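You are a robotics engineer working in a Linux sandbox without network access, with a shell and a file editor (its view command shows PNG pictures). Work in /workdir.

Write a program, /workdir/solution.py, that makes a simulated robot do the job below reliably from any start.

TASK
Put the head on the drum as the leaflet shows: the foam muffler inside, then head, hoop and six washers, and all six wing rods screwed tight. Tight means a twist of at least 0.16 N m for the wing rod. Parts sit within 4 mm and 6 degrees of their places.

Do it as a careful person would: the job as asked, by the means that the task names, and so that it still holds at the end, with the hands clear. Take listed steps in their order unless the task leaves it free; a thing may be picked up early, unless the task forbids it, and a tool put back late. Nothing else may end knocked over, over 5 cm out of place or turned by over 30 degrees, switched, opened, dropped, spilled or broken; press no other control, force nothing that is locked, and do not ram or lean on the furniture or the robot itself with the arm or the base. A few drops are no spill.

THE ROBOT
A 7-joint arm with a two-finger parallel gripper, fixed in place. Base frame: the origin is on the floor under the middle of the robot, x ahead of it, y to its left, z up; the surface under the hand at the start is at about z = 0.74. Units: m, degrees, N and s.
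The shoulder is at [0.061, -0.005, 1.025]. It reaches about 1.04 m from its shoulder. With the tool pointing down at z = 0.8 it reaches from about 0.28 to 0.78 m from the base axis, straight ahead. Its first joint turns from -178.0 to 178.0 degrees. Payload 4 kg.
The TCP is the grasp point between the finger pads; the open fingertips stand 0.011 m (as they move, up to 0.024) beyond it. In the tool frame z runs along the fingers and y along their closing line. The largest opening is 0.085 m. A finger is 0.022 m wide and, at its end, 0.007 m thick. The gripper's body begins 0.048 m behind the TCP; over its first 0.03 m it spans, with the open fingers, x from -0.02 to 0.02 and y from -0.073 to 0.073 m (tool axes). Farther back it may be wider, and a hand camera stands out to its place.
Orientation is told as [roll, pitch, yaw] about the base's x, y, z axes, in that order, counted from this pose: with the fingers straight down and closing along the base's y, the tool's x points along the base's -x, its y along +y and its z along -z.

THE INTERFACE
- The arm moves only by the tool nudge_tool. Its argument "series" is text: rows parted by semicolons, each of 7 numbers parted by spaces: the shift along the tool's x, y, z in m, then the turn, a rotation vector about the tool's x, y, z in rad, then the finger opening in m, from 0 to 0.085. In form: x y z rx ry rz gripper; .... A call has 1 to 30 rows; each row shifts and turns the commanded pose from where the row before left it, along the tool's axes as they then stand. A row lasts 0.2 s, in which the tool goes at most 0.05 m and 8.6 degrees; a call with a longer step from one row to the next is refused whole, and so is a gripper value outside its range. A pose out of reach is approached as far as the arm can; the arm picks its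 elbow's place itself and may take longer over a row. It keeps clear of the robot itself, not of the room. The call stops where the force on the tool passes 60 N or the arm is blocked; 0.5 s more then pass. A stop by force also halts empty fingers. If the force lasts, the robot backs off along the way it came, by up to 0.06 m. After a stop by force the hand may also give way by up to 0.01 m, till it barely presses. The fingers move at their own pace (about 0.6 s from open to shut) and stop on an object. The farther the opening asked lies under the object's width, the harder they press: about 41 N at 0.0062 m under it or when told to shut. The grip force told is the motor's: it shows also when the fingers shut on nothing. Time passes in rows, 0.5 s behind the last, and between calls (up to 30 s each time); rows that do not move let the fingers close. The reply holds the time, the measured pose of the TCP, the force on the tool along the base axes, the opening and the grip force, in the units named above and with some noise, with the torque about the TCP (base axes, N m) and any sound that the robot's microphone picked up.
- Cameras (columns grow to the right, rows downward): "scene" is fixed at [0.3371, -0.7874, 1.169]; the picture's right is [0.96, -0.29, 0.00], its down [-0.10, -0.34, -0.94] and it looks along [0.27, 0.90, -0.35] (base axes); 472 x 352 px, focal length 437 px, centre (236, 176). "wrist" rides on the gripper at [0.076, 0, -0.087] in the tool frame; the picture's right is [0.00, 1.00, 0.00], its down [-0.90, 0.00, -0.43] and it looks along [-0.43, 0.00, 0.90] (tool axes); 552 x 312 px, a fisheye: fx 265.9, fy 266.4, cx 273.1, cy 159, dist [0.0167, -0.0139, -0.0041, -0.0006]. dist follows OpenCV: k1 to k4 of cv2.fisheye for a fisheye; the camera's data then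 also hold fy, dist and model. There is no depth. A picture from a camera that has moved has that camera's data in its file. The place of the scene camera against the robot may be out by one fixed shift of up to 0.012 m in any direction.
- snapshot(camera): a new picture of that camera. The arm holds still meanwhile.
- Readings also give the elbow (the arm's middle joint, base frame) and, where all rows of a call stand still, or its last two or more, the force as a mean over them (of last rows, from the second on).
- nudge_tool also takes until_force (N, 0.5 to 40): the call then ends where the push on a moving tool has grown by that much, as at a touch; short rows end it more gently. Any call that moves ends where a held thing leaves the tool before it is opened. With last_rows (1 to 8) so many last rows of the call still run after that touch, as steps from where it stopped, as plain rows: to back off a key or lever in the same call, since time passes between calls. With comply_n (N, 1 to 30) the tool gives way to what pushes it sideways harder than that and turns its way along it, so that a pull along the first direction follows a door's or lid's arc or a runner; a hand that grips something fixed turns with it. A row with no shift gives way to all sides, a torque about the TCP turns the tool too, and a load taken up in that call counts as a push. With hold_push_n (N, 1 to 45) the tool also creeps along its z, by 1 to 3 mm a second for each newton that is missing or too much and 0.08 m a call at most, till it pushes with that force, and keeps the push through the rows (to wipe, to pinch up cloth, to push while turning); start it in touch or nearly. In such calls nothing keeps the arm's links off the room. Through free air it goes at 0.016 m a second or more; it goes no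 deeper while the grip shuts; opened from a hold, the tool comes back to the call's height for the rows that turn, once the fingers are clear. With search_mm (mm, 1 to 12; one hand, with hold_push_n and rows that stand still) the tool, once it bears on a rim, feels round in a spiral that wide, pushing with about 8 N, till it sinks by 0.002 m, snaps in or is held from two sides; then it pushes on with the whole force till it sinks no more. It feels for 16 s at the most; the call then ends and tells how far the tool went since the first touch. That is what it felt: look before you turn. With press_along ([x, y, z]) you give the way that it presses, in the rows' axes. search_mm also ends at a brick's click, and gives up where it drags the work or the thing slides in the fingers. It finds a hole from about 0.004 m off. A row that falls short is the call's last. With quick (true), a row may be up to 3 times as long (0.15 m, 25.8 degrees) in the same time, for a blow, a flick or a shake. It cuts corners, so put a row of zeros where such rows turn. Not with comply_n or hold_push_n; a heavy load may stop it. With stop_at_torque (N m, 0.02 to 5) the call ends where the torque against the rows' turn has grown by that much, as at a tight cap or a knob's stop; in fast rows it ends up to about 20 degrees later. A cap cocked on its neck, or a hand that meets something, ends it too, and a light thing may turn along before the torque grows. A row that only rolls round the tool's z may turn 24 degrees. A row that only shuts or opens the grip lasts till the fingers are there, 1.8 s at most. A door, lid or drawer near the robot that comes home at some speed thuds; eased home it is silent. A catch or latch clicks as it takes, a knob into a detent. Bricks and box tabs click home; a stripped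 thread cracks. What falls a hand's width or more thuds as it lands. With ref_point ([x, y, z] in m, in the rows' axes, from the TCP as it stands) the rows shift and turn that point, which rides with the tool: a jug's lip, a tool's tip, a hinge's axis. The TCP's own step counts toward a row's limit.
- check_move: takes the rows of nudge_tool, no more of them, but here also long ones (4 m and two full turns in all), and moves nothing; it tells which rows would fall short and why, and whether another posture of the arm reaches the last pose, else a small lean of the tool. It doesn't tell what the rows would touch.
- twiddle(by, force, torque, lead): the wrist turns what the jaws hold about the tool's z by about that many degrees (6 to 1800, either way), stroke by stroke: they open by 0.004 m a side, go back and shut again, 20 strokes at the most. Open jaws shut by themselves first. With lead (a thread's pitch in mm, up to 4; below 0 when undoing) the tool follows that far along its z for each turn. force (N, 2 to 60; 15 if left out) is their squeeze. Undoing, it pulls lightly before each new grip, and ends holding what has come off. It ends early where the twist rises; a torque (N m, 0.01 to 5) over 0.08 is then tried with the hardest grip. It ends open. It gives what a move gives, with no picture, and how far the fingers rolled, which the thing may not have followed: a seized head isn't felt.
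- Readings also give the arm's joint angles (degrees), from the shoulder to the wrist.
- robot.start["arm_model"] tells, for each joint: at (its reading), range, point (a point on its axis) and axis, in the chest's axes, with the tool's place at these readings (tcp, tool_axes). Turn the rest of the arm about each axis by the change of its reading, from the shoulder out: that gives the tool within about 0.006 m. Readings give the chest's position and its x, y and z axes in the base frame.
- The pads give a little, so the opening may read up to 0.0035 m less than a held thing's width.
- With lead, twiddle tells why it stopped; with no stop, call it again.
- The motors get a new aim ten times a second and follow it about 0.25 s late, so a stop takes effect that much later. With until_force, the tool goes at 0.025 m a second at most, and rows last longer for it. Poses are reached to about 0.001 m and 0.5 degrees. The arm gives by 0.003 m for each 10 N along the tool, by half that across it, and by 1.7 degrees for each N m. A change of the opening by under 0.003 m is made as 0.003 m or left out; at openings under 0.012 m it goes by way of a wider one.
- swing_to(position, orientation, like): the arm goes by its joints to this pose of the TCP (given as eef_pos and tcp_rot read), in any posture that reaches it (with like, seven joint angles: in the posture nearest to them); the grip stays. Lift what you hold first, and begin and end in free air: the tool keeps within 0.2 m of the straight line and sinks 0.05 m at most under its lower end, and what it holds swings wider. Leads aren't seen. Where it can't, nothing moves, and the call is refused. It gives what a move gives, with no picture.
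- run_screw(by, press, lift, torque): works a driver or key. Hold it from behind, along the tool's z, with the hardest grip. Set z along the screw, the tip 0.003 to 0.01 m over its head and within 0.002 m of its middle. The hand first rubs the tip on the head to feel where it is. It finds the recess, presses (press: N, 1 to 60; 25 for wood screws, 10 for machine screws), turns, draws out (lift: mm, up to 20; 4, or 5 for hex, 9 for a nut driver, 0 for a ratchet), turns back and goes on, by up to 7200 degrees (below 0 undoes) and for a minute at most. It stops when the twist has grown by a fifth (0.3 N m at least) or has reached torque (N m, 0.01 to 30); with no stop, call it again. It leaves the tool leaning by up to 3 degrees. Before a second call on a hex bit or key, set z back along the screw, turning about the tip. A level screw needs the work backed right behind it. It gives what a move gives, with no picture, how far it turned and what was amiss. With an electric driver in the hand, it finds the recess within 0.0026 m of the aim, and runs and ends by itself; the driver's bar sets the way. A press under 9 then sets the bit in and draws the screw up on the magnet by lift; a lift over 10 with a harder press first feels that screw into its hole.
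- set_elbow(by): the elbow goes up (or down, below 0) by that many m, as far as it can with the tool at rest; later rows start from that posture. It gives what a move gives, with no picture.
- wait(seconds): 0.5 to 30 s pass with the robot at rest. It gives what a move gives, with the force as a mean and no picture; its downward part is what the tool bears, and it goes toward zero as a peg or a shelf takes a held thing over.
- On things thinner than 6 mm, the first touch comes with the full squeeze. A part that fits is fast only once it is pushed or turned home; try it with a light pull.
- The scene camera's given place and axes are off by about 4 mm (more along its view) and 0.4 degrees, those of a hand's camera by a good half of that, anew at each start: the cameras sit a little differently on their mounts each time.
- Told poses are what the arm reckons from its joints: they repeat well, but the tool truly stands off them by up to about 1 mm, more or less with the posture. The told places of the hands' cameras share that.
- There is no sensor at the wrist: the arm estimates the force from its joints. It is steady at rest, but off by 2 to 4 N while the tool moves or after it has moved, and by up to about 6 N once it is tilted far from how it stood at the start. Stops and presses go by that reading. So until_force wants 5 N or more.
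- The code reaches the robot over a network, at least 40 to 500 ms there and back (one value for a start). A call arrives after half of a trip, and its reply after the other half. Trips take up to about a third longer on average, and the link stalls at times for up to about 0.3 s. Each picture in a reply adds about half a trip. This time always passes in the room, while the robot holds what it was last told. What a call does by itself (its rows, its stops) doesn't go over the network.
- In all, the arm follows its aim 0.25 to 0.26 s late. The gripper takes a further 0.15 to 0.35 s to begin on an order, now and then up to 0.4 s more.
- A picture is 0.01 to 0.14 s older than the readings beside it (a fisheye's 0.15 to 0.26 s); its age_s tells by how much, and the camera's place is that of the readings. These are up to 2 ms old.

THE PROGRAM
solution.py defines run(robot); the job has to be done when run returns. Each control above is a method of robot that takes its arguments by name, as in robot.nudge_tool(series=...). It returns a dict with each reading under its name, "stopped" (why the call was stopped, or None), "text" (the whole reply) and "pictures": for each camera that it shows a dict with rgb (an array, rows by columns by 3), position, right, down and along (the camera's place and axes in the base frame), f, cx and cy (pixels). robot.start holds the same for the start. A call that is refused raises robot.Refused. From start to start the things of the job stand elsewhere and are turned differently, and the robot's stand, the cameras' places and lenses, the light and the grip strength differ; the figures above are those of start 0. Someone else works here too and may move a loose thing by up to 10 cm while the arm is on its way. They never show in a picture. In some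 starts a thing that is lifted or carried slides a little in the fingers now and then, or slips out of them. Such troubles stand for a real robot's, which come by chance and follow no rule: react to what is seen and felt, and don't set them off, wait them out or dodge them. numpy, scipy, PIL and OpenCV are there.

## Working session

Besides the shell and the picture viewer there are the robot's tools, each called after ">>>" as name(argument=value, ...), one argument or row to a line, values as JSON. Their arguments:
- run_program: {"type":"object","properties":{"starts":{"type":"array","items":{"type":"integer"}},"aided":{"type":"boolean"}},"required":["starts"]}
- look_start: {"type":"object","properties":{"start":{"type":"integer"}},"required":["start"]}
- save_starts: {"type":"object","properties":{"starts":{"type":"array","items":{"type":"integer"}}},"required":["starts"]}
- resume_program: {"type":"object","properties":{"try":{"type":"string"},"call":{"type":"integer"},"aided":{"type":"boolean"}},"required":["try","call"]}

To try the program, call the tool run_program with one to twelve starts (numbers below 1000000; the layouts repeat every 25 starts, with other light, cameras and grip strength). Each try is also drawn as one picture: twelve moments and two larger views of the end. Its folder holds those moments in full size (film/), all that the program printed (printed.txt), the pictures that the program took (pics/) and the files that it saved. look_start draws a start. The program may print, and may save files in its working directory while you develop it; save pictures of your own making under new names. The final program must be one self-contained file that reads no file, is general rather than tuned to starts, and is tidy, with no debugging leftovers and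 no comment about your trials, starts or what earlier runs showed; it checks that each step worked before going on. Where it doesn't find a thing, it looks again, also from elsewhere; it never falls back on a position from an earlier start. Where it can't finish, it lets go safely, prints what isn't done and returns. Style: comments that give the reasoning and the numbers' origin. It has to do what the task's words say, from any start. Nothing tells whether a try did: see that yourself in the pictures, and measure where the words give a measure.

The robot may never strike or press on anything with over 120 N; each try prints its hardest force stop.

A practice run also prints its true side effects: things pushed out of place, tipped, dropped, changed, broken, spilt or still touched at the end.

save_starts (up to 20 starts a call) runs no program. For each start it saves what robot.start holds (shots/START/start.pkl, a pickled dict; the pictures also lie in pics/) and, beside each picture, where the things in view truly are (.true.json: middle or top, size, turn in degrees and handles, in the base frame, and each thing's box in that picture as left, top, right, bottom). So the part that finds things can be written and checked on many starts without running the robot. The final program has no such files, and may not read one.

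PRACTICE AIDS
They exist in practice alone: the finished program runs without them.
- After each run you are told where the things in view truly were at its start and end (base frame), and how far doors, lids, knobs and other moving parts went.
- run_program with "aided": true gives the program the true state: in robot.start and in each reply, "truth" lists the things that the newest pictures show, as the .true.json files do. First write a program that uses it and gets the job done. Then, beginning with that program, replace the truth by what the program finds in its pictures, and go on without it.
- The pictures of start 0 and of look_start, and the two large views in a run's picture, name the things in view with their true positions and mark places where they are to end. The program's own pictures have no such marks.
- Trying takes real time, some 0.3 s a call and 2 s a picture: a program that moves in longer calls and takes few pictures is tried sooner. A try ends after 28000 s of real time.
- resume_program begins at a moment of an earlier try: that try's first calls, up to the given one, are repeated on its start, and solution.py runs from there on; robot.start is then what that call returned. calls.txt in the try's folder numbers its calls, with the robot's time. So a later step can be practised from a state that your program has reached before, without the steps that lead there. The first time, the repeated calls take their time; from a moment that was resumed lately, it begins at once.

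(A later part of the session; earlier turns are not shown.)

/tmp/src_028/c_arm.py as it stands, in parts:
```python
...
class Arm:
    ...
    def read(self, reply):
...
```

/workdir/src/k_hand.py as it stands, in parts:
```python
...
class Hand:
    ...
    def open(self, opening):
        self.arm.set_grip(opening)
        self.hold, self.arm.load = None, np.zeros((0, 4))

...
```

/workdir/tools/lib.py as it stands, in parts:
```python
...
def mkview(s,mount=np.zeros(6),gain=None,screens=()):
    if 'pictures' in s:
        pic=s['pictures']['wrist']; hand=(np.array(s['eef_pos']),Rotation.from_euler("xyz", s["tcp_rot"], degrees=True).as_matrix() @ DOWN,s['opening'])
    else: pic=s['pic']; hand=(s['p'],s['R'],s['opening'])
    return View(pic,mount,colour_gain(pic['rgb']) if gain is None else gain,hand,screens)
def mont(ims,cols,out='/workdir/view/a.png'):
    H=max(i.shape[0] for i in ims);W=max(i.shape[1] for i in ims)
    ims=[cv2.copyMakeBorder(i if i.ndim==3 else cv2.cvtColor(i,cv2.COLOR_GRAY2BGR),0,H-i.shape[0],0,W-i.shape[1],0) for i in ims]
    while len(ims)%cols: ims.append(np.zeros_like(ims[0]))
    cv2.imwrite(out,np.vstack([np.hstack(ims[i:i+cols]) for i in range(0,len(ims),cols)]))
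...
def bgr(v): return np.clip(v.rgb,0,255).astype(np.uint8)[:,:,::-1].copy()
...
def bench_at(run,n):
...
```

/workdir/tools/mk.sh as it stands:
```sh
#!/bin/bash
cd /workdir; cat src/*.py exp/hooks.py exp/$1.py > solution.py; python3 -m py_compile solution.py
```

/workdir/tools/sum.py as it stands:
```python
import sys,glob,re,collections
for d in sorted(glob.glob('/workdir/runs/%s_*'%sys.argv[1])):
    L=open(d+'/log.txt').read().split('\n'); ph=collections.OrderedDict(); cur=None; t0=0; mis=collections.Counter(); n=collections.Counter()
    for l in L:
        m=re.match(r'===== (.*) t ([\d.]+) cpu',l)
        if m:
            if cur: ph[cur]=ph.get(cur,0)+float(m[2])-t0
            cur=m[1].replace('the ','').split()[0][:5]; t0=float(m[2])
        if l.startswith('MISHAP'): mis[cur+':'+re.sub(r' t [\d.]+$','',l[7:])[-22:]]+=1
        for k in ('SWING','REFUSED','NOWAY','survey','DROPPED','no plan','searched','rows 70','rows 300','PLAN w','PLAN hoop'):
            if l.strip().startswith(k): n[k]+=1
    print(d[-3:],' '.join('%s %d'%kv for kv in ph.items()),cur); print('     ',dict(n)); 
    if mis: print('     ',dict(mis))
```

```bash
cd /workdir; sed -n '/survey shot/,$p' runs/029_start206/log.txt | grep -E -v "^ +(rows|SWING|down|shut|lifted|probe|hover|in hand)" | cut -c1-130 | head -70; cat > /tmp/a.py <<'E'
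exec(open('/workdir/tools/lib.py').read())
import re
L=open('/workdir/runs/029_start206/log.txt').read().split('\n')
i=[k for k,l in enumerate(L) if l.startswith('no plan')][1]
n=int([l for l in L[:i] if l.startswith('study')][-1].split()[2]); print(n)
ims=[]
for m in (n-2,n-1,n):
    b,s=bench_at('029_start206',m); ims.append(cv2.resize(bgr(mkview(s,b.mount,b.gain)),None,fx=1.2,fy=1.2))
mont(ims,3)
E
python3 /tmp/a.py
```

```text
survey shot 17 t 79.3 cpu 15
      rod [-142  170  790] hole 0 tilt 0 m 133 s 0.93 err [-0.6  0.8 -0.5] tilt 0 yaw 0
      rod [-142  358  790] hole 4 tilt 0 m 140 s 0.88 err [-0.4  0.7 -0.5] tilt 0 yaw 0
      rod [-190  302  747] hole None tilt 96 m 407 s 0.63 err [ 0.4  0.6 -0.1] tilt 96 yaw 0
      rod [-218  400  747] hole None tilt 96 m 413 s 0.57 err [ 1.   1.1 -0.1] tilt 96 yaw -0
      rod [-229  247  747] hole None tilt 96 m 405 s 0.69 err [ 0.8  0.2 -0.1] tilt 96 yaw -0
      rod [-184  198  747] hole None tilt 96 m 213 s 0.51 err [ 1.1  0.9 -0.1] tilt 96 yaw -1
      REJ [-170  176  780] hole None tilt 60 m 59 s 0.34 err [-15.1  24.7 -10. ] tilt 0 yaw -58
      REJ [-169  175  784] hole None tilt 55 m 42 s 0.34 err [-15.9  23.4  -6.4] tilt 0 yaw 49
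      REJ [-171  175  779] hole None tilt 56 m 60 s 0.33 err [-17.   24.9 -11.2] tilt 0 yaw -57
   muffler [0.82 0.22 0.24 0.25 0.21 0.26 0.31] [ 0.5348 -0.1717  0.769 ] 0
===== head t 79.3 cpu 15
   round 0.60 0.65 [ 0.8072 -0.2263  0.7965] tilt 2.9
  located head shot 19 [0.0224 0.2952 0.8   ] true-model [-0.7  0.1  0.5] tilt 0/0.0 yaw 15.0 | free 0.60 [ 0.9  0.3 -3.7] tilt 2.
PLAN head az 65 dip 30 to 43
   head down | p [ 0.4883 -0.4389  0.8538] err [0.6 0.1 0.7] F [ 4.5 -1.6  0.2] op 0.0136 24.0 q [ -75   66   -1  103 -106   79 -1
   round 0.92 0.92 [ 0.6076 -0.4444  0.8295] tilt 0.1
  located head shot 21 [ 0.0361 -0.      0.83  ] true-model [-0.6 -0.6  0.5] tilt 0/0.0 yaw -7.9 | free 0.92 [ 0.  -0.  -0.5] tilt
   round 0.83 0.82 [ 0.6068 -0.4433  0.8119] tilt 0.3
  located shell shot 23 [0.0347 0.0001 0.812 ] true-model [ 0.3 -0.7  0. ] tilt 0/0.0 yaw -0.1 | free 0.82 [ 0.1 -0.1 -0.1] tilt 0
===== standing t 152.1 cpu 20
study shot 26 t 166.5 cpu 24
      rod [-229  246  747] hole None tilt 96 m 440 s 0.57 err [ 0.2  0.4 -0.1] tilt 96 yaw 0
      rod [-183  198  747] hole None tilt 96 m 264 s 0.59 err [ 1.2  0.6 -0.1] tilt 96 yaw 0
      REJ [-175  143  781] hole None tilt 134 m 15 s 0.39 err [-42.3   5.4  -9. ] tilt 0 yaw 75
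      REJ [-172  149  767] hole None tilt 60 m 3 s 0.35 err [-36.    6.8 -22.6] tilt 0 yaw -66
no plan [-0.1965  0.1758  0.7442]
study shot 29 t 185.1 cpu 31
      rod [-189  303  747] hole None tilt 96 m 442 s 0.61 err [ 1.5  0.3 -0.1] tilt 96 yaw 0
      rod [-218  400  747] hole None tilt 96 m 430 s 0.63 err [ 1.   0.5 -0.1] tilt 96 yaw -1
      REJ [-186  194  750] hole None tilt 78 m 146 s 0.42 err [-2.5 -0.2  2.7] tilt 96 yaw 39
      REJ [-187  196  753] hole None tilt 84 m 137 s 0.42 err [-2.   2.2  5.9] tilt 96 yaw 21
PLAN w 0.032 lean 51 theta 45 cam 0.7 way [0. 0. 1.] inner [-0.0076  0.      0.0209] hole 1 heading -60  cpu 32
hole 1 shot 31 t 236.1 cpu 33
      rod [-143  217  790] hole 1 tilt 0 m 115 s 0.87 err [ 0.3  0.3 -0.5] tilt 0 yaw -0
study shot 34 t 248.2 cpu 35
      rod [-218  399  747] hole None tilt 96 m 439 s 0.67 err [ 0.6  0.2 -0.1] tilt 96 yaw -0
PLAN w 0.032 lean 51 theta 45 cam 0.7 way [0. 0. 1.] inner [-0.0076 -0.      0.0209] hole 2 heading -45  cpu 36
hole 2 shot 36 t 295.3 cpu 37
      rod [-143  264  790] hole 2 tilt 0 m 121 s 0.91 err [-0.3  1.4 -0.5] tilt 0 yaw -0
study shot 39 t 311.2 cpu 41
      rod [-229  246  747] hole None tilt 96 m 438 s 0.66 err [ 0.4 -0.1 -0.1] tilt 96 yaw 0
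      rod [-183  197  747] hole None tilt 96 m 351 s 0.81 err [ 1.   0.3 -0.1] tilt 96 yaw 0
      REJ [-189  190  774] hole None tilt 136 m 34 s 0.41 err [-8.2 -1.  26.6] tilt 96 yaw -61
      REJ [-170  173  751] hole None tilt 72 m 65 s 0.47 err [ -6.1 -26.3   4.4] tilt 96 yaw 64
      REJ [-173  174  755] hole None tilt 66 m 45 s 0.42 err [ -8.1 -23.8   8.4] tilt 96 yaw 74
PLAN w 0.032 lean 21 theta 75 cam 1.0 way [0. 0. 1.] inner [-0.0095 -0.      0.0197] hole 3 heading -60  cpu 42
hole 3 shot 41 t 350.5 cpu 43
      rod [-143  311  790] hole 3 tilt 0 m 120 s 0.82 err [-0.7  1.  -0.5] tilt 0 yaw -0
study shot 44 t 364.2 cpu 46
      rod [-184  197  747] hole None tilt 96 m 261 s 0.55 err [ 1.1  0.6 -0.1] tilt 96 yaw 0
      REJ [-172  145  769] hole None tilt 108 m 10 s 0.39 err [-38.9   4.4 -20.7] tilt 0 yaw 54
      REJ [-170  149  763] hole None tilt 73 m 8 s 0.38 err [-34.6   6.3 -27.5] tilt 0 yaw -50
no plan [-0.1966  0.1757  0.7442]
aligned 2
hole 0 shot 56 t 419.0 cpu 52
      rod [-142  170  790] hole 0 tilt 0 m 140 s 0.93 err [-0.2  0.9 -0.5] tilt 0 yaw -0
hole 1 shot 57 t 422.3 cpu 52
      rod [-143  217  790] hole 1 tilt 0 m 109 s 0.96 err [ 0.4  0.5 -0.5] tilt 0 yaw 0
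hole 2 shot 58 t 425.7 cpu 52
      rod [-143  264  790] hole 2 tilt 0 m 117 s 0.87 err [-0.2  1.4 -0.5] tilt 0 yaw 0
hole 3 shot 59 t 429.1 cpu 52
      rod [-143  311  790] hole 3 tilt 0 m 107 s 0.85 err [-0.7  1.2 -0.5] tilt 0 yaw 0
hole 4 shot 60 t 432.5 cpu 53
      rod [-142  358  790] hole 4 tilt 0 m 136 s 0.91 err [-0.4  0.4 -0.5] tilt 0 yaw 0
survey shot 60 t 432.5 cpu 57
      rod [-142  170  790] hole 0 tilt 0 m 140 s 0.93 err [-0.2  0.9 -0.5] tilt 0 yaw -0
      rod [-143  217  790] hole 1 tilt 0 m 109 s 0.96 err [ 0.4  0.5 -0.5] tilt 0 yaw 0
      rod [-143  264  790] hole 2 tilt 0 m 117 s 0.87 err [-0.2  1.4 -0.5] tilt 0 yaw 0
      rod [-143  311  790] hole 3 tilt 0 m 107 s 0.85 err [-0.7  1.2 -0.5] tilt 0 yaw 0
44
```

View /workdir/view/a.png

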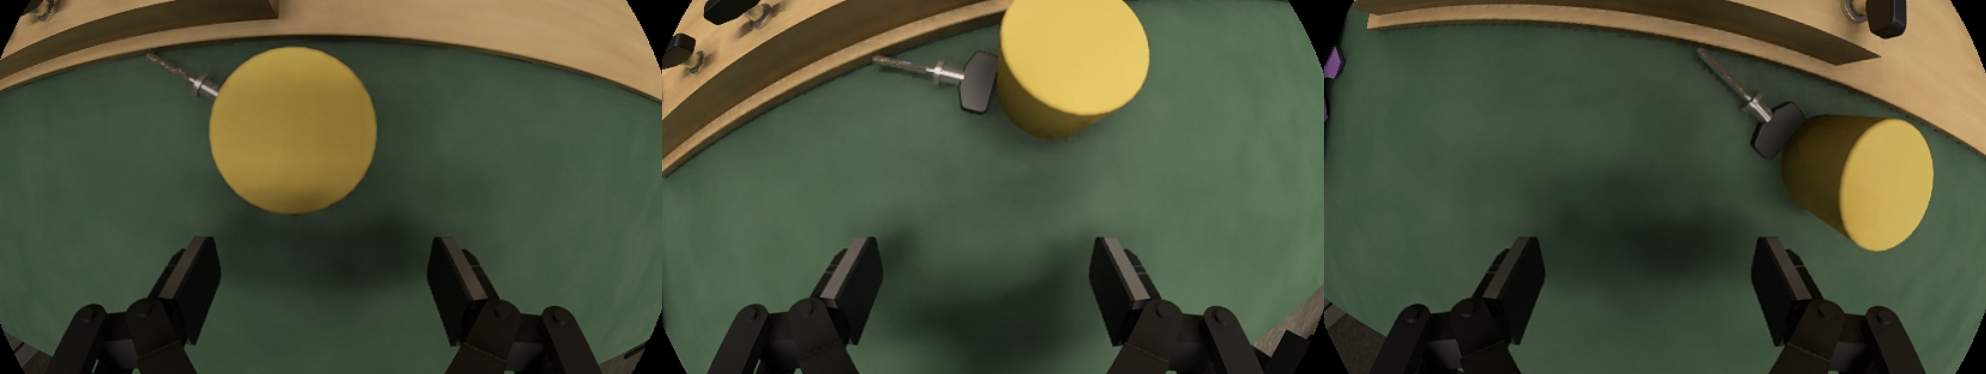

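```bash
cd /workdir; tools/mk.sh full; rm -rf /tmp/src_030; cp -r src /tmp/src_030
```

```text
(no output)
```

>>> run_program(
  starts=[216,217,218,219,220,222,223,225,226,227,230,236],
  aided=true,
)

```text
start 216: the program ran to its end; ended at 2400 s after 1393 calls; force stops 0; side effects: none; picture: runs/030_start216/film.png
truly, at the start (base frame, m): drum head middle [0.73, 0.36, 0.794], turned -90.0 degrees; foam muffler middle [0.479, -0.045, 0.77], turned -41.0 degrees; sleeve washer middle [0.566, -0.115, 0.773], turned -90.0 degrees; drum hoop middle [0.733, -0.23, 0.769], turned -90.0 degrees; sleeve washer middle [0.566, -0.16, 0.773], turned -90.0 degrees; sleeve washer middle [0.566, -0.25, 0.773], turned -90.0 degrees; sleeve washer middle [0.566, -0.205, 0.773], turned -90.0 degrees; sleeve washer middle [0.566, -0.295, 0.773], turned -90.0 degrees; sleeve washer middle [0.566, -0.34, 0.773], turned -90.0 degrees; wing rod middle [0.489, 0.315, 0.75], turned 161.0 degrees; wing rod middle [0.526, 0.385, 0.747], turned -3.0 degrees; wing rod middle [0.509, 0.373, 0.753], turned -136.0 degrees; wing rod middle [0.516, 0.188, 0.747], turned -170.0 degrees; wing rod middle [0.506, 0.46, 0.747], turned -109.0 degrees; wing rod middle [0.533, 0.245, 0.772], turned 161.0 degrees; orange band t-shirt middle [0.67, -0.549, 0.775], its own corners (two of the hem, then the upper outer ends) [[0.674, -0.469, 0.742], [0.693, -0.544, 0.741], [0.571, -0.566, 0.741], [0.743, -0.489, 0.743]], the middle of its top edge [0.617, -0.641, 0.742], 17% lying open
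truly, at the end (base frame, m): drum head middle [0.741, 0.069, 0.824], turned -109.0 degrees; sleeve washer middle [0.862, 0.065, 0.831], turned -45.0 degrees; drum hoop middle [0.741, 0.068, 0.829], turned -91.0 degrees; sleeve washer middle [0.804, 0.171, 0.831], turned -14.0 degrees; sleeve washer middle [0.62, 0.071, 0.831], turned -80.0 degrees; sleeve washer middle [0.683, 0.174, 0.831], turned -129.0 degrees; sleeve washer middle [0.678, -0.036, 0.831], turned -34.0 degrees; sleeve washer middle [0.799, -0.038, 0.831], turned -116.0 degrees; wing rod middle [0.861, 0.065, 0.835], turned 46.0 degrees; wing rod middle [0.798, -0.038, 0.835], turned 68.0 degrees; wing rod middle [0.677, -0.036, 0.835], turned -127.0 degrees; wing rod middle [0.803, 0.171, 0.835], turned -64.0 degrees; wing rod middle [0.682, 0.174, 0.835], turned 103.0 degrees; wing rod middle [0.619, 0.07, 0.835], turned 123.0 degrees; drum shell middle [0.74, 0.068, 0.791], turned -91.0 degrees; drum work board middle [0.708, 0.065, 0.769], turned -90.0 degrees
The head is on the drum, and all six rods are tight.

start 217: the program ran to its end; ended at 2865 s after 1674 calls; force stops 0; side effects: none; picture: runs/030_start217/film.png
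truly, at the start (base frame, m): drum head middle [0.68, 0.26, 0.794], turned -90.0 degrees; foam muffler middle [0.508, -0.136, 0.784], turned -45.0 degrees; sleeve washer middle [0.516, -0.215, 0.773], turned -90.0 degrees; drum hoop middle [0.683, -0.33, 0.769], turned -90.0 degrees; sleeve washer middle [0.516, -0.26, 0.773], turned -90.0 degrees; sleeve washer middle [0.516, -0.35, 0.773], turned -90.0 degrees; sleeve washer middle [0.516, -0.305, 0.773], turned -90.0 degrees; sleeve washer middle [0.516, -0.395, 0.773], turned -90.0 degrees; sleeve washer middle [0.516, -0.44, 0.773], turned -90.0 degrees; wing rod middle [0.436, 0.238, 0.747], turned 99.0 degrees; wing rod middle [0.421, 0.384, 0.747], turned 43.0 degrees; wing rod middle [0.484, 0.447, 0.749], turned -101.0 degrees; wing rod middle [0.615, 0.123, 0.761], turned -90.0 degrees; wing rod middle [0.45, 0.292, 0.747], turned 143.0 degrees; wing rod middle [0.516, 0.182, 0.79], turned 0.0 degrees; purple towel middle [0.486, 0.523, 0.76], its own corners [[0.472, 0.439, 0.743], [0.41, 0.508, 0.745], [0.387, 0.658, 0.719], [0.663, 0.58, 0.748]], 35% lying open
truly, at the end (base frame, m): drum head middle [0.692, -0.036, 0.824], turned -112.0 degrees; sleeve washer middle [0.813, -0.036, 0.831], turned -71.0 degrees; drum hoop middle [0.692, -0.037, 0.829], turned -90.0 degrees; sleeve washer middle [0.752, 0.068, 0.831], turned -8.0 degrees; sleeve washer middle [0.571, -0.038, 0.831], turned -66.0 degrees; sleeve washer middle [0.631, 0.067, 0.831], turned -123.0 degrees; sleeve washer middle [0.632, -0.142, 0.831], turned 6.0 degrees; sleeve washer middle [0.753, -0.142, 0.831], turned -109.0 degrees; wing rod middle [0.752, -0.142, 0.835], turned 79.0 degrees; wing rod middle [0.57, -0.038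, 0.835], turned 102.0 degrees; wing rod middle [0.63, 0.067, 0.835], turned -52.0 degrees; wing rod middle [0.631, -0.142, 0.835], turned 76.0 degrees; wing rod middle [0.751, 0.068, 0.835], turned 111.0 degrees; wing rod middle [0.812, -0.037, 0.835], turned -107.0 degrees; drum shell middle [0.691, -0.037, 0.791], turned -90.0 degrees; drum work board middle [0.658, -0.035, 0.769], turned -90.0 degrees
The head is on the drum, and all six rods are tight.

start 218: the program ran to its end; ended at 2318 s after 1315 calls; force stops 0; side effects: none; picture: runs/030_start218/film.png
truly, at the start (base frame, m): drum head middle [0.68, 0.36, 0.794], turned -90.0 degrees; foam muffler middle [0.526, -0.035, 0.784], turned -90.0 degrees; sleeve washer middle [0.516, -0.115, 0.773], turned -90.0 degrees; drum hoop middle [0.683, -0.23, 0.769], turned -90.0 degrees; sleeve washer middle [0.516, -0.16, 0.773], turned -90.0 degrees; sleeve washer middle [0.516, -0.25, 0.773], turned -90.0 degrees; sleeve washer middle [0.516, -0.205, 0.773], turned -90.0 degrees; sleeve washer middle [0.516, -0.295, 0.773], turned -90.0 degrees; sleeve washer middle [0.516, -0.34, 0.773], turned -90.0 degrees; wing rod middle [0.408, 0.301, 0.747], turned -34.0 degrees; wing rod middle [0.48, 0.526, 0.748], turned -165.0 degrees; wing rod middle [0.516, 0.423, 0.79], turned 0.0 degrees; wing rod middle [0.516, 0.235, 0.79], turned 0.0 degrees; wing rod middle [0.398, 0.408, 0.747], turned 76.0 degrees; wing rod middle [0.516, 0.282, 0.79], turned 0.0 degrees; drum work board middle [0.658, 0.065, 0.769], turned -90.0 degrees
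truly, at the end (base frame, m): drum head middle [0.692, 0.069, 0.824], turned -116.0 degrees; sleeve washer middle [0.813, 0.061, 0.831], turned -89.0 degrees; drum hoop middle [0.692, 0.068, 0.829], turned -33.0 degrees; sleeve washer middle [0.758, 0.169, 0.831], turned -21.0 degrees; sleeve washer middle [0.571, 0.075, 0.831], turned -70.0 degrees; sleeve washer middle [0.638, 0.177, 0.831], turned -96.0 degrees; sleeve washer middle [0.625, -0.033, 0.831], turned -29.0 degrees; sleeve washer middle [0.746, -0.04, 0.831], turned -89.0 degrees; wing rod middle [0.625, -0.033, 0.835], turned 85.0 degrees; wing rod middle [0.637, 0.177, 0.835], turned 103.0 degrees; wing rod middle [0.758, 0.169, 0.835], turned -66.0 degrees; wing rod middle [0.57, 0.076, 0.835], turned -42.0 degrees; wing rod middle [0.745, -0.04, 0.835], turned 98.0 degrees; wing rod middle [0.812, 0.061, 0.835], turned -89.0 degrees; drum shell middle [0.691, 0.068, 0.791], turned -93.0 degrees; drum work board middle [0.658, 0.065, 0.769], turned -90.0 degrees
The head is on the drum, and all six rods are tight.

start 219: the program ran to its end; ended at 3394 s after 2081 calls; force stops 0; side effects: none; picture: runs/030_start219/film.png
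truly, at the start (base frame, m): drum head middle [0.73, 0.36, 0.794], turned -90.0 degrees; foam muffler middle [0.47, -0.067, 0.77], turned -1.0 degrees; sleeve washer middle [0.566, -0.115, 0.773], turned -90.0 degrees; drum hoop middle [0.733, -0.23, 0.769], turned -90.0 degrees; sleeve washer middle [0.566, -0.16, 0.773], turned -90.0 degrees; sleeve washer middle [0.566, -0.25, 0.773], turned -90.0 degrees; sleeve washer middle [0.566, -0.205, 0.773], turned -90.0 degrees; sleeve washer middle [0.566, -0.295, 0.773], turned -90.0 degrees; sleeve washer middle [0.566, -0.34, 0.773], turned -90.0 degrees; wing rod middle [0.499, 0.385, 0.747], turned 81.0 degrees; wing rod middle [0.426, 0.462, 0.747], turned -143.0 degrees; wing rod middle [0.489, 0.326, 0.747], turned 179.0 degrees; wing rod middle [0.617, 0.212, 0.761], turned -48.0 degrees; wing rod middle [0.499, 0.484, 0.747], turned -122.0 degrees; wing rod middle [0.517, 0.282, 0.747], turned -130.0 degrees; drum work board middle [0.708, 0.065, 0.769], turned -90.0 degrees
truly, at the end (base frame, m): drum head middle [0.739, 0.068, 0.824], turned -113.0 degrees; sleeve washer middle [0.86, 0.066, 0.831], turned -52.0 degrees; drum hoop middle [0.74, 0.068, 0.829], turned -31.0 degrees; sleeve washer middle [0.802, 0.172, 0.831], turned -29.0 degrees; sleeve washer middle [0.618, 0.07, 0.831], turned -71.0 degrees; sleeve washer middle [0.681, 0.174, 0.831], turned -119.0 degrees; sleeve washer middle [0.677, -0.035, 0.831], turned -29.0 degrees; sleeve washer middle [0.798, -0.038, 0.831], turned -111.0 degrees; wing rod middle [0.859, 0.066, 0.835], turned -88.0 degrees; wing rod middle [0.617, 0.071, 0.835], turned 123.0 degrees; wing rod middle [0.68, 0.174, 0.835], turned 73.0 degrees; wing rod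 middle [0.797, -0.038, 0.835], turned 68.0 degrees; wing rod middle [0.676, -0.035, 0.835], turned -83.0 degrees; wing rod middle [0.801, 0.172, 0.835], turned 100.0 degrees; drum shell middle [0.738, 0.068, 0.791], turned -91.0 degrees; drum work board middle [0.708, 0.065, 0.769], turned -90.0 degrees
The head is on the drum, and all six rods are tight.

start 220: the program ran to its end; ended at 2496 s after 1358 calls; force stops 0; side effects: none; picture: runs/030_start220/film.png
truly, at the start (base frame, m): drum head middle [0.73, 0.31, 0.794], turned -90.0 degrees; foam muffler middle [0.471, 0.166, 0.77], turned -69.0 degrees; sleeve washer middle [0.566, -0.165, 0.773], turned -90.0 degrees; drum hoop middle [0.733, -0.28, 0.769], turned -90.0 degrees; sleeve washer middle [0.566, -0.21, 0.773], turned -90.0 degrees; sleeve washer middle [0.566, -0.3, 0.773], turned -90.0 degrees; sleeve washer middle [0.566, -0.255, 0.773], turned -90.0 degrees; sleeve washer middle [0.566, -0.345, 0.773], turned -90.0 degrees; sleeve washer middle [0.566, -0.39, 0.773], turned -90.0 degrees; wing rod middle [0.479, 0.34, 0.747], turned 153.0 degrees; wing rod middle [0.45, 0.396, 0.747], turned -41.0 degrees; wing rod middle [0.496, 0.446, 0.747], turned 134.0 degrees; wing rod middle [0.67, 0.169, 0.761], turned -34.0 degrees; wing rod middle [0.535, 0.346, 0.772], turned -31.0 degrees; wing rod middle [0.599, 0.237, 0.763], turned -153.0 degrees; purple towel middle [0.536, 0.572, 0.761], its own corners [[0.524, 0.488, 0.744], [0.46, 0.558, 0.745], [0.437, 0.708, 0.719], [0.713, 0.63, 0.748]], 35% lying open
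truly, at the end (base frame, m): drum head middle [0.737, 0.015, 0.824], turned -104.0 degrees; sleeve washer middle [0.858, 0.008, 0.831], turned -72.0 degrees; drum hoop middle [0.738, 0.016, 0.829], turned -34.0 degrees; sleeve washer middle [0.804, 0.116, 0.831], turned -18.0 degrees; sleeve washer middle [0.616, 0.023, 0.831], turned -71.0 degrees; sleeve washer middle [0.684, 0.124, 0.831], turned -97.0 degrees; sleeve washer middle [0.67, -0.085, 0.831], turned -10.0 degrees; sleeve washer middle [0.791, -0.093, 0.831], turned -125.0 degrees; wing rod middle [0.857, 0.008, 0.835], turned -107.0 degrees; wing rod middle [0.804, 0.116, 0.835], turned 36.0 degrees; wing rod middle [0.616, 0.024, 0.835], turned -62.0 degrees; wing rod middle [0.669, -0.085, 0.835], turned 62.0 degrees; wing rod middle [0.683, 0.124, 0.835], turned -82.0 degrees; wing rod middle [0.79, -0.093, 0.835], turned 93.0 degrees; drum shell middle [0.737, 0.016, 0.791], turned -94.0 degrees; drum work board middle [0.708, 0.015, 0.769], turned -90.0 degrees
The head is on the drum, and all six rods are tight.

start 222: the program ran to its end; ended at 3439 s after 2175 calls; force stops 0; side effects: none; picture: runs/030_start222/film.png
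truly, at the start (base frame, m): drum head middle [0.68, 0.36, 0.794], turned -90.0 degrees; foam muffler middle [0.457, -0.044, 0.77], turned 94.0 degrees; sleeve washer middle [0.516, -0.115, 0.773], turned -90.0 degrees; drum hoop middle [0.683, -0.23, 0.769], turned -90.0 degrees; sleeve washer middle [0.516, -0.16, 0.773], turned -90.0 degrees; sleeve washer middle [0.516, -0.25, 0.773], turned -90.0 degrees; sleeve washer middle [0.516, -0.205, 0.773], turned -90.0 degrees; sleeve washer middle [0.516, -0.295, 0.773], turned -90.0 degrees; sleeve washer middle [0.516, -0.34, 0.773], turned -90.0 degrees; wing rod middle [0.429, 0.38, 0.747], turned -102.0 degrees; wing rod middle [0.457, 0.251, 0.747], turned 7.0 degrees; wing rod middle [0.442, 0.461, 0.747], turned 35.0 degrees; wing rod middle [0.613, 0.209, 0.761], turned 69.0 degrees; wing rod middle [0.364, 0.462, 0.747], turned 173.0 degrees; wing rod middle [0.516, 0.282, 0.79], turned 0.0 degrees
truly, at the end (base frame, m): drum head middle [0.692, 0.063, 0.824], turned -115.0 degrees; sleeve washer middle [0.813, 0.06, 0.831], turned 118.0 degrees; drum hoop middle [0.693, 0.062, 0.829], turned -31.0 degrees; sleeve washer middle [0.755, 0.166, 0.831], turned -25.0 degrees; sleeve washer middle [0.571, 0.065, 0.831], turned -11.0 degrees; sleeve washer middle [0.634, 0.168, 0.831], turned 3.0 degrees; sleeve washer middle [0.629, -0.041, 0.831], turned -27.0 degrees; sleeve washer middle [0.75, -0.044, 0.831], turned -150.0 degrees; wing rod middle [0.812, 0.06, 0.835], turned -102.0 degrees; wing rod middle [0.75, -0.044, 0.835], turned 86.0 degrees; wing rod middle [0.754, 0.166, 0.835], turned -154.0 degrees; wing rod middle [0.633, 0.168, 0.835], turned 103.0 degrees; wing rod middle [0.57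, 0.064, 0.835], turned -100.0 degrees; wing rod middle [0.629, -0.042, 0.835], turned -81.0 degrees; drum shell middle [0.691, 0.062, 0.791], turned -91.0 degrees; drum work board middle [0.658, 0.065, 0.769], turned -90.0 degrees
The head is on the drum, and all six rods are tight.

start 223: the program ran to its end; ended at 2372 s after 1379 calls; force stops 0; side effects: none; picture: runs/030_start223/film.png
truly, at the start (base frame, m): drum head middle [0.68, 0.46, 0.794], turned -90.0 degrees; foam muffler middle [0.439, 0.036, 0.77], turned 14.0 degrees; sleeve washer middle [0.516, -0.015, 0.773], turned -90.0 degrees; drum hoop middle [0.683, -0.13, 0.769], turned -90.0 degrees; sleeve washer middle [0.516, -0.06, 0.773], turned -90.0 degrees; sleeve washer middle [0.516, -0.15, 0.773], turned -90.0 degrees; sleeve washer middle [0.516, -0.105, 0.773], turned -90.0 degrees; sleeve washer middle [0.516, -0.195, 0.773], turned -90.0 degrees; sleeve washer middle [0.516, -0.24, 0.773], turned -90.0 degrees; wing rod middle [0.45, 0.487, 0.747], turned -108.0 degrees; wing rod middle [0.438, 0.552, 0.747], turned -100.0 degrees; wing rod middle [0.457, 0.597, 0.747], turned -106.0 degrees; wing rod middle [0.531, 0.306, 0.761], turned 117.0 degrees; wing rod middle [0.414, 0.452, 0.747], turned 78.0 degrees; wing rod middle [0.516, 0.382, 0.79], turned 0.0 degrees
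truly, at the end (base frame, m): drum head middle [0.691, 0.169, 0.824], turned -104.0 degrees; sleeve washer middle [0.812, 0.174, 0.831], turned -86.0 degrees; drum hoop middle [0.691, 0.168, 0.829], turned -87.0 degrees; sleeve washer middle [0.746, 0.276, 0.831], turned -15.0 degrees; sleeve washer middle [0.57, 0.162, 0.831], turned -68.0 degrees; sleeve washer middle [0.625, 0.27, 0.831], turned -81.0 degrees; sleeve washer middle [0.636, 0.06, 0.831], turned -8.0 degrees; sleeve washer middle [0.757, 0.067, 0.831], turned -134.0 degrees; wing rod middle [0.569, 0.162, 0.835], turned -61.0 degrees; wing rod middle [0.745, 0.276, 0.835], turned -100.0 degrees; wing rod middle [0.635, 0.06, 0.835], turned -117.0 degrees; wing rod middle [0.756, 0.066, 0.835], turned 78.0 degrees; wing rod middle [0.624, 0.27, 0.835], turned 113.0 degrees; wing rod middle [0.811, 0.174, 0.835], turned -80.0 degrees; drum shell middle [0.69, 0.168, 0.791], turned -87.0 degrees; drum work board middle [0.658, 0.165, 0.769], turned -90.0 degrees
The head is on the drum, and all six rods are tight.

start 225: the program ran to its end; ended at 2284 s after 1312 calls; force stops 0; side effects: none; picture: runs/030_start225/film.png
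truly, at the start (base frame, m): drum head middle [0.73, 0.36, 0.794], turned -90.0 degrees; foam muffler middle [0.507, -0.07, 0.77], turned 41.0 degrees; sleeve washer middle [0.566, -0.115, 0.773], turned -90.0 degrees; drum hoop middle [0.733, -0.23, 0.769], turned -90.0 degrees; sleeve washer middle [0.566, -0.16, 0.773], turned -90.0 degrees; sleeve washer middle [0.566, -0.25, 0.773], turned -90.0 degrees; sleeve washer middle [0.566, -0.205, 0.773], turned -90.0 degrees; sleeve washer middle [0.566, -0.295, 0.773], turned -90.0 degrees; sleeve washer middle [0.566, -0.34, 0.773], turned -90.0 degrees; wing rod middle [0.506, 0.319, 0.747], turned -73.0 degrees; wing rod middle [0.488, 0.46, 0.747], turned 39.0 degrees; wing rod middle [0.46, 0.469, 0.75], turned 120.0 degrees; wing rod middle [0.527, 0.203, 0.748], turned 19.0 degrees; wing rod middle [0.543, 0.356, 0.772], turned -91.0 degrees; wing rod middle [0.566, 0.282, 0.79], turned 0.0 degrees
truly, at the end (base frame, m): drum head middle [0.742, 0.069, 0.824], turned -108.0 degrees; sleeve washer middle [0.863, 0.067, 0.831], turned -41.0 degrees; drum hoop middle [0.743, 0.069, 0.829], turned -31.0 degrees; sleeve washer middle [0.805, 0.173, 0.831], turned -19.0 degrees; sleeve washer middle [0.621, 0.072, 0.831], turned -68.0 degrees; sleeve washer middle [0.684, 0.176, 0.831], turned -125.0 degrees; sleeve washer middle [0.679, -0.034, 0.831], turned -4.0 degrees; sleeve washer middle [0.8, -0.037, 0.831], turned -123.0 degrees; wing rod middle [0.679, -0.034, 0.835], turned -127.0 degrees; wing rod middle [0.804, 0.173, 0.835], turned 71.0 degrees; wing rod middle [0.683, 0.175, 0.835], turned 73.0 degrees; wing rod middle [0.621, 0.072, 0.835], turned 79.0 degrees; wing rod middle [0.8, -0.037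, 0.835], turned -112.0 degrees; wing rod middle [0.862, 0.067, 0.835], turned -73.0 degrees; drum shell middle [0.742, 0.069, 0.791], turned -91.0 degrees; drum work board middle [0.708, 0.065, 0.769], turned -90.0 degrees
The head is on the drum, and all six rods are tight.

start 226: the program ran to its end; ended at 3119 s after 1654 calls; force stops 7, the hardest at 62 N; side effects: none; picture: runs/030_start226/film.png
truly, at the start (base frame, m): drum head middle [0.68, 0.31, 0.794], turned -90.0 degrees; foam muffler middle [0.457, -0.088, 0.77], turned 141.0 degrees; sleeve washer middle [0.516, -0.165, 0.773], turned -90.0 degrees; drum hoop middle [0.683, -0.28, 0.769], turned -90.0 degrees; sleeve washer middle [0.516, -0.21, 0.773], turned -90.0 degrees; sleeve washer middle [0.516, -0.3, 0.773], turned -90.0 degrees; sleeve washer middle [0.516, -0.255, 0.773], turned -90.0 degrees; sleeve washer middle [0.516, -0.345, 0.773], turned -90.0 degrees; sleeve washer middle [0.516, -0.39, 0.773], turned -90.0 degrees; wing rod middle [0.455, 0.215, 0.747], turned -97.0 degrees; wing rod middle [0.478, 0.351, 0.748], turned -152.0 degrees; wing rod middle [0.556, 0.491, 0.747], turned -57.0 degrees; wing rod middle [0.541, 0.171, 0.761], turned 158.0 degrees; wing rod middle [0.449, 0.316, 0.747], turned -130.0 degrees; wing rod middle [0.537, 0.222, 0.789], turned -25.0 degrees; drum work board middle [0.658, 0.015, 0.769], turned -90.0 degrees
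truly, at the end (base frame, m): drum head middle [0.693, 0.015, 0.824], turned -106.0 degrees; sleeve washer middle [0.814, 0.014, 0.831], turned -71.0 degrees; drum hoop middle [0.693, 0.014, 0.829], turned -30.0 degrees; sleeve washer middle [0.753, 0.119, 0.831], turned -16.0 degrees; sleeve washer middle [0.572, 0.014, 0.831], turned -68.0 degrees; sleeve washer middle [0.632, 0.119, 0.831], turned -125.0 degrees; sleeve washer middle [0.632, -0.09, 0.831], turned -25.0 degrees; sleeve washer middle [0.753, -0.09, 0.831], turned -109.0 degrees; wing rod middle [0.631, 0.119, 0.835], turned -92.0 degrees; wing rod middle [0.752, 0.119, 0.835], turned -80.0 degrees; wing rod middle [0.752, -0.09, 0.835], turned -97.0 degrees; wing rod middle [0.571, 0.014, 0.835], turned 62.0 degrees; wing rod middle [0.813, 0.014, 0.835], turned -103.0 degrees; wing rod middle [0.631, -0.09, 0.835], turned -83.0 degrees; drum shell middle [0.692, 0.014, 0.791], turned -90.0 degrees; drum work board middle [0.658, 0.015, 0.769], turned -90.0 degrees
The head is on the drum, and all six rods are tight.

start 227: the program ran to its end; ended at 3210 s after 1615 calls; force stops 0; side effects: none; picture: runs/030_start227/film.png
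truly, at the start (base frame, m): drum head middle [0.68, 0.36, 0.794], turned -90.0 degrees; foam muffler middle [0.503, -0.045, 0.784], turned -100.0 degrees; sleeve washer middle [0.516, -0.115, 0.773], turned -90.0 degrees; drum hoop middle [0.683, -0.23, 0.769], turned -90.0 degrees; sleeve washer middle [0.516, -0.16, 0.773], turned -90.0 degrees; sleeve washer middle [0.516, -0.25, 0.773], turned -90.0 degrees; sleeve washer middle [0.516, -0.205, 0.773], turned -90.0 degrees; sleeve washer middle [0.516, -0.295, 0.773], turned -90.0 degrees; sleeve washer middle [0.516, -0.34, 0.773], turned -90.0 degrees; wing rod middle [0.453, 0.299, 0.747], turned -34.0 degrees; wing rod middle [0.458, 0.411, 0.747], turned -77.0 degrees; wing rod middle [0.482, 0.448, 0.758], turned -90.0 degrees; wing rod middle [0.495, 0.218, 0.761], turned 5.0 degrees; wing rod middle [0.442, 0.5, 0.747], turned -59.0 degrees; wing rod middle [0.54, 0.311, 0.764], turned -84.0 degrees; drum shell middle [0.693, 0.065, 0.791], turned -90.0 degrees
truly, at the end (base frame, m): drum head middle [0.687, 0.065, 0.824], turned -107.0 degrees; sleeve washer middle [0.808, 0.065, 0.831], turned -123.0 degrees; drum hoop middle [0.687, 0.065, 0.829], turned -30.0 degrees; sleeve washer middle [0.748, 0.169, 0.831], turned -5.0 degrees; sleeve washer middle [0.566, 0.066, 0.831], turned -59.0 degrees; sleeve washer middle [0.627, 0.17, 0.831], turned -95.0 degrees; sleeve washer middle [0.626, -0.04, 0.831], turned -31.0 degrees; sleeve washer middle [0.747, -0.04, 0.831], turned -118.0 degrees; wing rod middle [0.625, -0.04, 0.835], turned -7.0 degrees; wing rod middle [0.747, 0.169, 0.835], turned -78.0 degrees; wing rod middle [0.746, -0.04, 0.835], turned 84.0 degrees; wing rod middle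 [0.565, 0.065, 0.835], turned -56.0 degrees; wing rod middle [0.626, 0.17, 0.835], turned -91.0 degrees; wing rod middle [0.807, 0.064, 0.835], turned 93.0 degrees; drum shell middle [0.686, 0.065, 0.791], turned -90.0 degrees; drum work board middle [0.658, 0.065, 0.769], turned -90.0 degrees
The head is on the drum, and all six rods are tight.

start 230: the program ran to its end; ended at 3622 s after 2182 calls; force stops 0; side effects: none; picture: runs/030_start230/film.png
truly, at the start (base frame, m): drum head middle [0.226, 0.806, 0.794], turned -45.0 degrees; foam muffler middle [0.409, 0.4, 0.784], turned -135.0 degrees; sleeve washer middle [0.446, 0.354, 0.773], turned -45.0 degrees; drum hoop middle [0.646, 0.391, 0.769], turned -45.0 degrees; sleeve washer middle [0.478, 0.323, 0.773], turned -45.0 degrees; sleeve washer middle [0.542, 0.259, 0.773], turned -45.0 degrees; sleeve washer middle [0.51, 0.291, 0.773], turned -45.0 degrees; sleeve washer middle [0.573, 0.227, 0.773], turned -45.0 degrees; sleeve washer middle [0.605, 0.195, 0.773], turned -45.0 degrees; wing rod middle [0.118, 0.655, 0.789], turned -58.0 degrees; wing rod middle [0.037, 0.701, 0.751], turned -23.0 degrees; wing rod middle [0.071, 0.622, 0.747], turned 70.0 degrees; wing rod middle [0.183, 0.534, 0.747], turned -74.0 degrees; wing rod middle [0.017, 0.803, 0.757], turned 25.0 degrees; wing rod middle [0.194, 0.656, 0.761], turned -148.0 degrees
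truly, at the end (base frame, m): drum head middle [0.351, 0.487, 0.824], turned -22.0 degrees; sleeve washer middle [0.424, 0.584, 0.831], turned 33.0 degrees; drum hoop middle [0.352, 0.486, 0.829], turned -37.0 degrees; sleeve washer middle [0.304, 0.598, 0.831], turned 67.0 degrees; sleeve washer middle [0.28, 0.389, 0.831], turned -38.0 degrees; sleeve washer middle [0.232, 0.5, 0.831], turned -63.0 degrees; sleeve washer middle [0.4, 0.375, 0.831], turned -4.0 degrees; sleeve washer middle [0.472, 0.473, 0.831], turned -55.0 degrees; wing rod middle [0.234, 0.55, 0.786], turned 136.0 degrees; wing rod middle [0.472, 0.473, 0.839], turned 135.0 degrees; wing rod middle [0.424, 0.584, 0.839], turned -36.0 degrees; wing rod middle [0.28, 0.39, 0.839], turned -36.0 degrees; wing rod middle [0.304, 0.598, 0.839], turned -27.0 degrees; wing rod middle [0.232, 0.501, 0.839], turned 154.0 degrees; drum shell middle [0.352, 0.487, 0.791], turned -37.0 degrees; drum work board middle [0.419, 0.582, 0.769], turned -45.0 degrees
Stopped because 'watchdog'. Not done: starting rod 5, tightening rod 4, tightening rod 1, tightening rod 3, tightening rod 6, tightening rod 2, tightening rod 5, pushing the drum back.

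start 236: the program ran to its end; ended at 2427 s after 1282 calls; force stops 0; side effects: none; picture: runs/030_start236/film.png
truly, at the start (base frame, m): drum head middle [0.73, 0.21, 0.794], turned -90.0 degrees; foam muffler middle [0.576, -0.185, 0.784], turned -90.0 degrees; sleeve washer middle [0.566, -0.265, 0.773], turned -90.0 degrees; drum hoop middle [0.733, -0.38, 0.769], turned -90.0 degrees; sleeve washer middle [0.566, -0.31, 0.773], turned -90.0 degrees; sleeve washer middle [0.566, -0.4, 0.773], turned -90.0 degrees; sleeve washer middle [0.566, -0.355, 0.773], turned -90.0 degrees; sleeve washer middle [0.566, -0.445, 0.773], turned -90.0 degrees; sleeve washer middle [0.566, -0.49, 0.773], turned -90.0 degrees; wing rod middle [0.491, 0.361, 0.747], turned -28.0 degrees; wing rod middle [0.566, 0.32, 0.79], turned 0.0 degrees; wing rod middle [0.474, 0.262, 0.747], turned -44.0 degrees; wing rod middle [0.665, 0.062, 0.761], turned 34.0 degrees; wing rod middle [0.484, 0.113, 0.747], turned -103.0 degrees; wing rod middle [0.566, 0.132, 0.79], turned 0.0 degrees; drum work board middle [0.708, -0.085, 0.769], turned -90.0 degrees
truly, at the end (base frame, m): drum head middle [0.741, -0.087, 0.824], turned -107.0 degrees; sleeve washer middle [0.861, -0.092, 0.831], turned -62.0 degrees; drum hoop middle [0.741, -0.087, 0.829], turned -92.0 degrees; sleeve washer middle [0.805, 0.015, 0.831], turned 3.0 degrees; sleeve washer middle [0.619, -0.083, 0.831], turned -49.0 degrees; sleeve washer middle [0.684, 0.02, 0.831], turned -110.0 degrees; sleeve washer middle [0.676, -0.19, 0.831], turned 1.0 degrees; sleeve washer middle [0.797, -0.194, 0.831], turned -115.0 degrees; wing rod middle [0.796, -0.194, 0.835], turned -120.0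 degrees; wing rod middle [0.675, -0.19, 0.835], turned -124.0 degrees; wing rod middle [0.804, 0.015, 0.835], turned 62.0 degrees; wing rod middle [0.683, 0.02, 0.835], turned 63.0 degrees; wing rod middle [0.619, -0.083, 0.835], turned 111.0 degrees; wing rod middle [0.861, -0.092, 0.835], turned -96.0 degrees; drum shell middle [0.74, -0.087, 0.791], turned -92.0 degrees; drum work board middle [0.708, -0.085, 0.769], turned -90.0 degrees
The head is on the drum, and all six rods are tight.
```

```bash
cd /workdir; python3 tools/sum.py 030
```

```text
216 findi 59 muffl 78 head 61 stand 539 drawi 34 measu 8 hoop 63 washe 193 start 620 tight 658 pushi 83 DONE
      {'survey': 1, 'PLAN w': 16, 'SWING': 1, 'PLAN hoop': 2}
217 findi 81 muffl 85 head 63 stand 958 drawi 31 measu 8 hoop 44 washe 209 start 661 tight 673 pushi 46 DONE
      {'survey': 3, 'PLAN w': 19, 'no plan': 3, 'PLAN hoop': 1}
      {'stand:fingers missed a thing': 6}
218 findi 87 muffl 126 head 66 stand 254 drawi 33 measu 8 hoop 69 washe 221 start 666 tight 736 pushi 45 DONE
      {'survey': 1, 'DROPPED': 1, 'PLAN w': 10, 'SWING': 1, 'PLAN hoop': 2}
      {'muffl:s now the measured one': 1}
219 findi 71 muffl 199 head 64 stand 617 drawi 31 measu 8 hoop 70 washe 293 start 1316 tight 678 pushi 43 DONE
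      {'survey': 6, 'DROPPED': 2, 'PLAN w': 20, 'SWING': 2, 'PLAN hoop': 2}
      {'muffl:s now the measured one': 1, 'stand:s now the measured one': 1, "washe:didn't go into its ear": 1, "start:didn't go into its lug": 2, 'start: go through its washer': 1}
220 findi 77 muffl 83 head 68 stand 440 drawi 32 measu 9 hoop 44 washe 227 start 648 tight 771 pushi 91 DONE
      {'survey': 1, 'PLAN w': 14, 'PLAN hoop': 1}
222 findi 75 muffl 131 head 61 stand 403 drawi 33 measu 8 hoop 61 washe 199 start 1754 tight 671 pushi 39 DONE
      {'survey': 3, 'PLAN w': 20, 'PLAN hoop': 2, 'SWING': 2, 'DROPPED': 2, 'REFUSED': 1}
      {'muffl:fingers missed a thing': 1, "start:didn't go into its lug": 3, 'start:ipped from the fingers': 1, 'start:s now the measured one': 1, 'start: go through its washer': 1}
223 findi 79 muffl 77 head 61 stand 438 drawi 31 measu 7 hoop 40 washe 193 start 642 tight 752 pushi 46 DONE
      {'survey': 1, 'PLAN w': 14, 'PLAN hoop': 1}
225 findi 70 muffl 81 head 65 stand 401 drawi 33 measu 8 hoop 41 washe 207 start 618 tight 709 pushi 46 DONE
      {'survey': 1, 'PLAN w': 13, 'PLAN hoop': 1}
226 findi 78 muffl 85 head 67 stand 1113 drawi 34 measu 9 hoop 44 washe 219 start 668 tight 748 pushi 48 DONE
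      {'survey': 1, 'PLAN w': 24, 'no plan': 3, 'SWING': 2, 'PLAN hoop': 1}
      {'stand:fingers missed a thing': 3, 'stand:s now the measured one': 12}
227 findi 84 muffl 167 head 76 stand 942 drawi 36 measu 9 hoop 53 washe 263 start 723 tight 798 pushi 52 DONE
      {'survey': 2, 'no plan': 5, 'PLAN w': 17, 'DROPPED': 1, 'PLAN hoop': 1}
      {'muffl:fingers missed a thing': 1, 'stand:s now the measured one': 1}
230 findi 78 muffl 91 head 68 stand 754 drawi 34 measu 8 hoop 43 washe 204 start 2333 FAILE
      {'survey': 12, 'PLAN w': 18, 'no plan': 5, 'SWING': 2, 'PLAN hoop': 1}
      {"start:didn't go into its lug": 2}
236 findi 88 muffl 141 head 72 stand 304 drawi 39 measu 9 hoop 50 washe 228 start 669 tight 767 pushi 54 DONE
      {'survey': 1, 'SWING': 1, 'PLAN w': 11, 'PLAN hoop': 1}
      {'muffl:s now the measured one': 1}
```

```bash
cd /workdir; grep -n -E "=====|MISHAP|DROPPED|no plan|PLAN drag|NOWAY" runs/030_start230/log.txt | cut -c1-170
```

```text
1:===== finding the parts t 0.0 cpu 1
16:===== the muffler t 78.0 cpu 11
31:===== the head t 169.8 cpu 29
44:===== standing the rods in their rack t 238.6 cpu 34
95:no plan [-0.1947  0.3711  0.7442]
194:===== drawing the drum within reach t 992.6 cpu 111
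204:===== measuring the lugs t 1026.9 cpu 112
206:===== the hoop t 1035.7 cpu 113
219:===== washer 1 t 1078.8 cpu 114
229:===== washer 2 t 1113.0 cpu 115
239:===== washer 3 t 1147.7 cpu 116
249:===== washer 4 t 1182.9 cpu 116
259:===== washer 5 t 1215.3 cpu 117
269:===== washer 6 t 1249.0 cpu 118
279:===== starting rod 4 t 1283.7 cpu 119
304:MISHAP a rod didn't go into its lug t 1368.8
318:===== starting rod 1 t 1484.3 cpu 132
333:===== starting rod 3 t 1596.6 cpu 137
358:MISHAP a rod didn't go into its lug t 1687.6
372:===== starting rod 6 t 1825.0 cpu 148
389:===== starting rod 2 t 1964.9 cpu 152
508:===== starting rod 5 t 2538.0 cpu 274
587:no plan [-0.2129 -0.0619  0.7545]
630:no plan [-0.2145 -0.0608  0.7546]
640:no plan [-0.2152 -0.0583  0.7553]
656:no plan [-0.1687 -0.1159  0.7589]
766:===== FAILED t 3617.3 cpu 570
```

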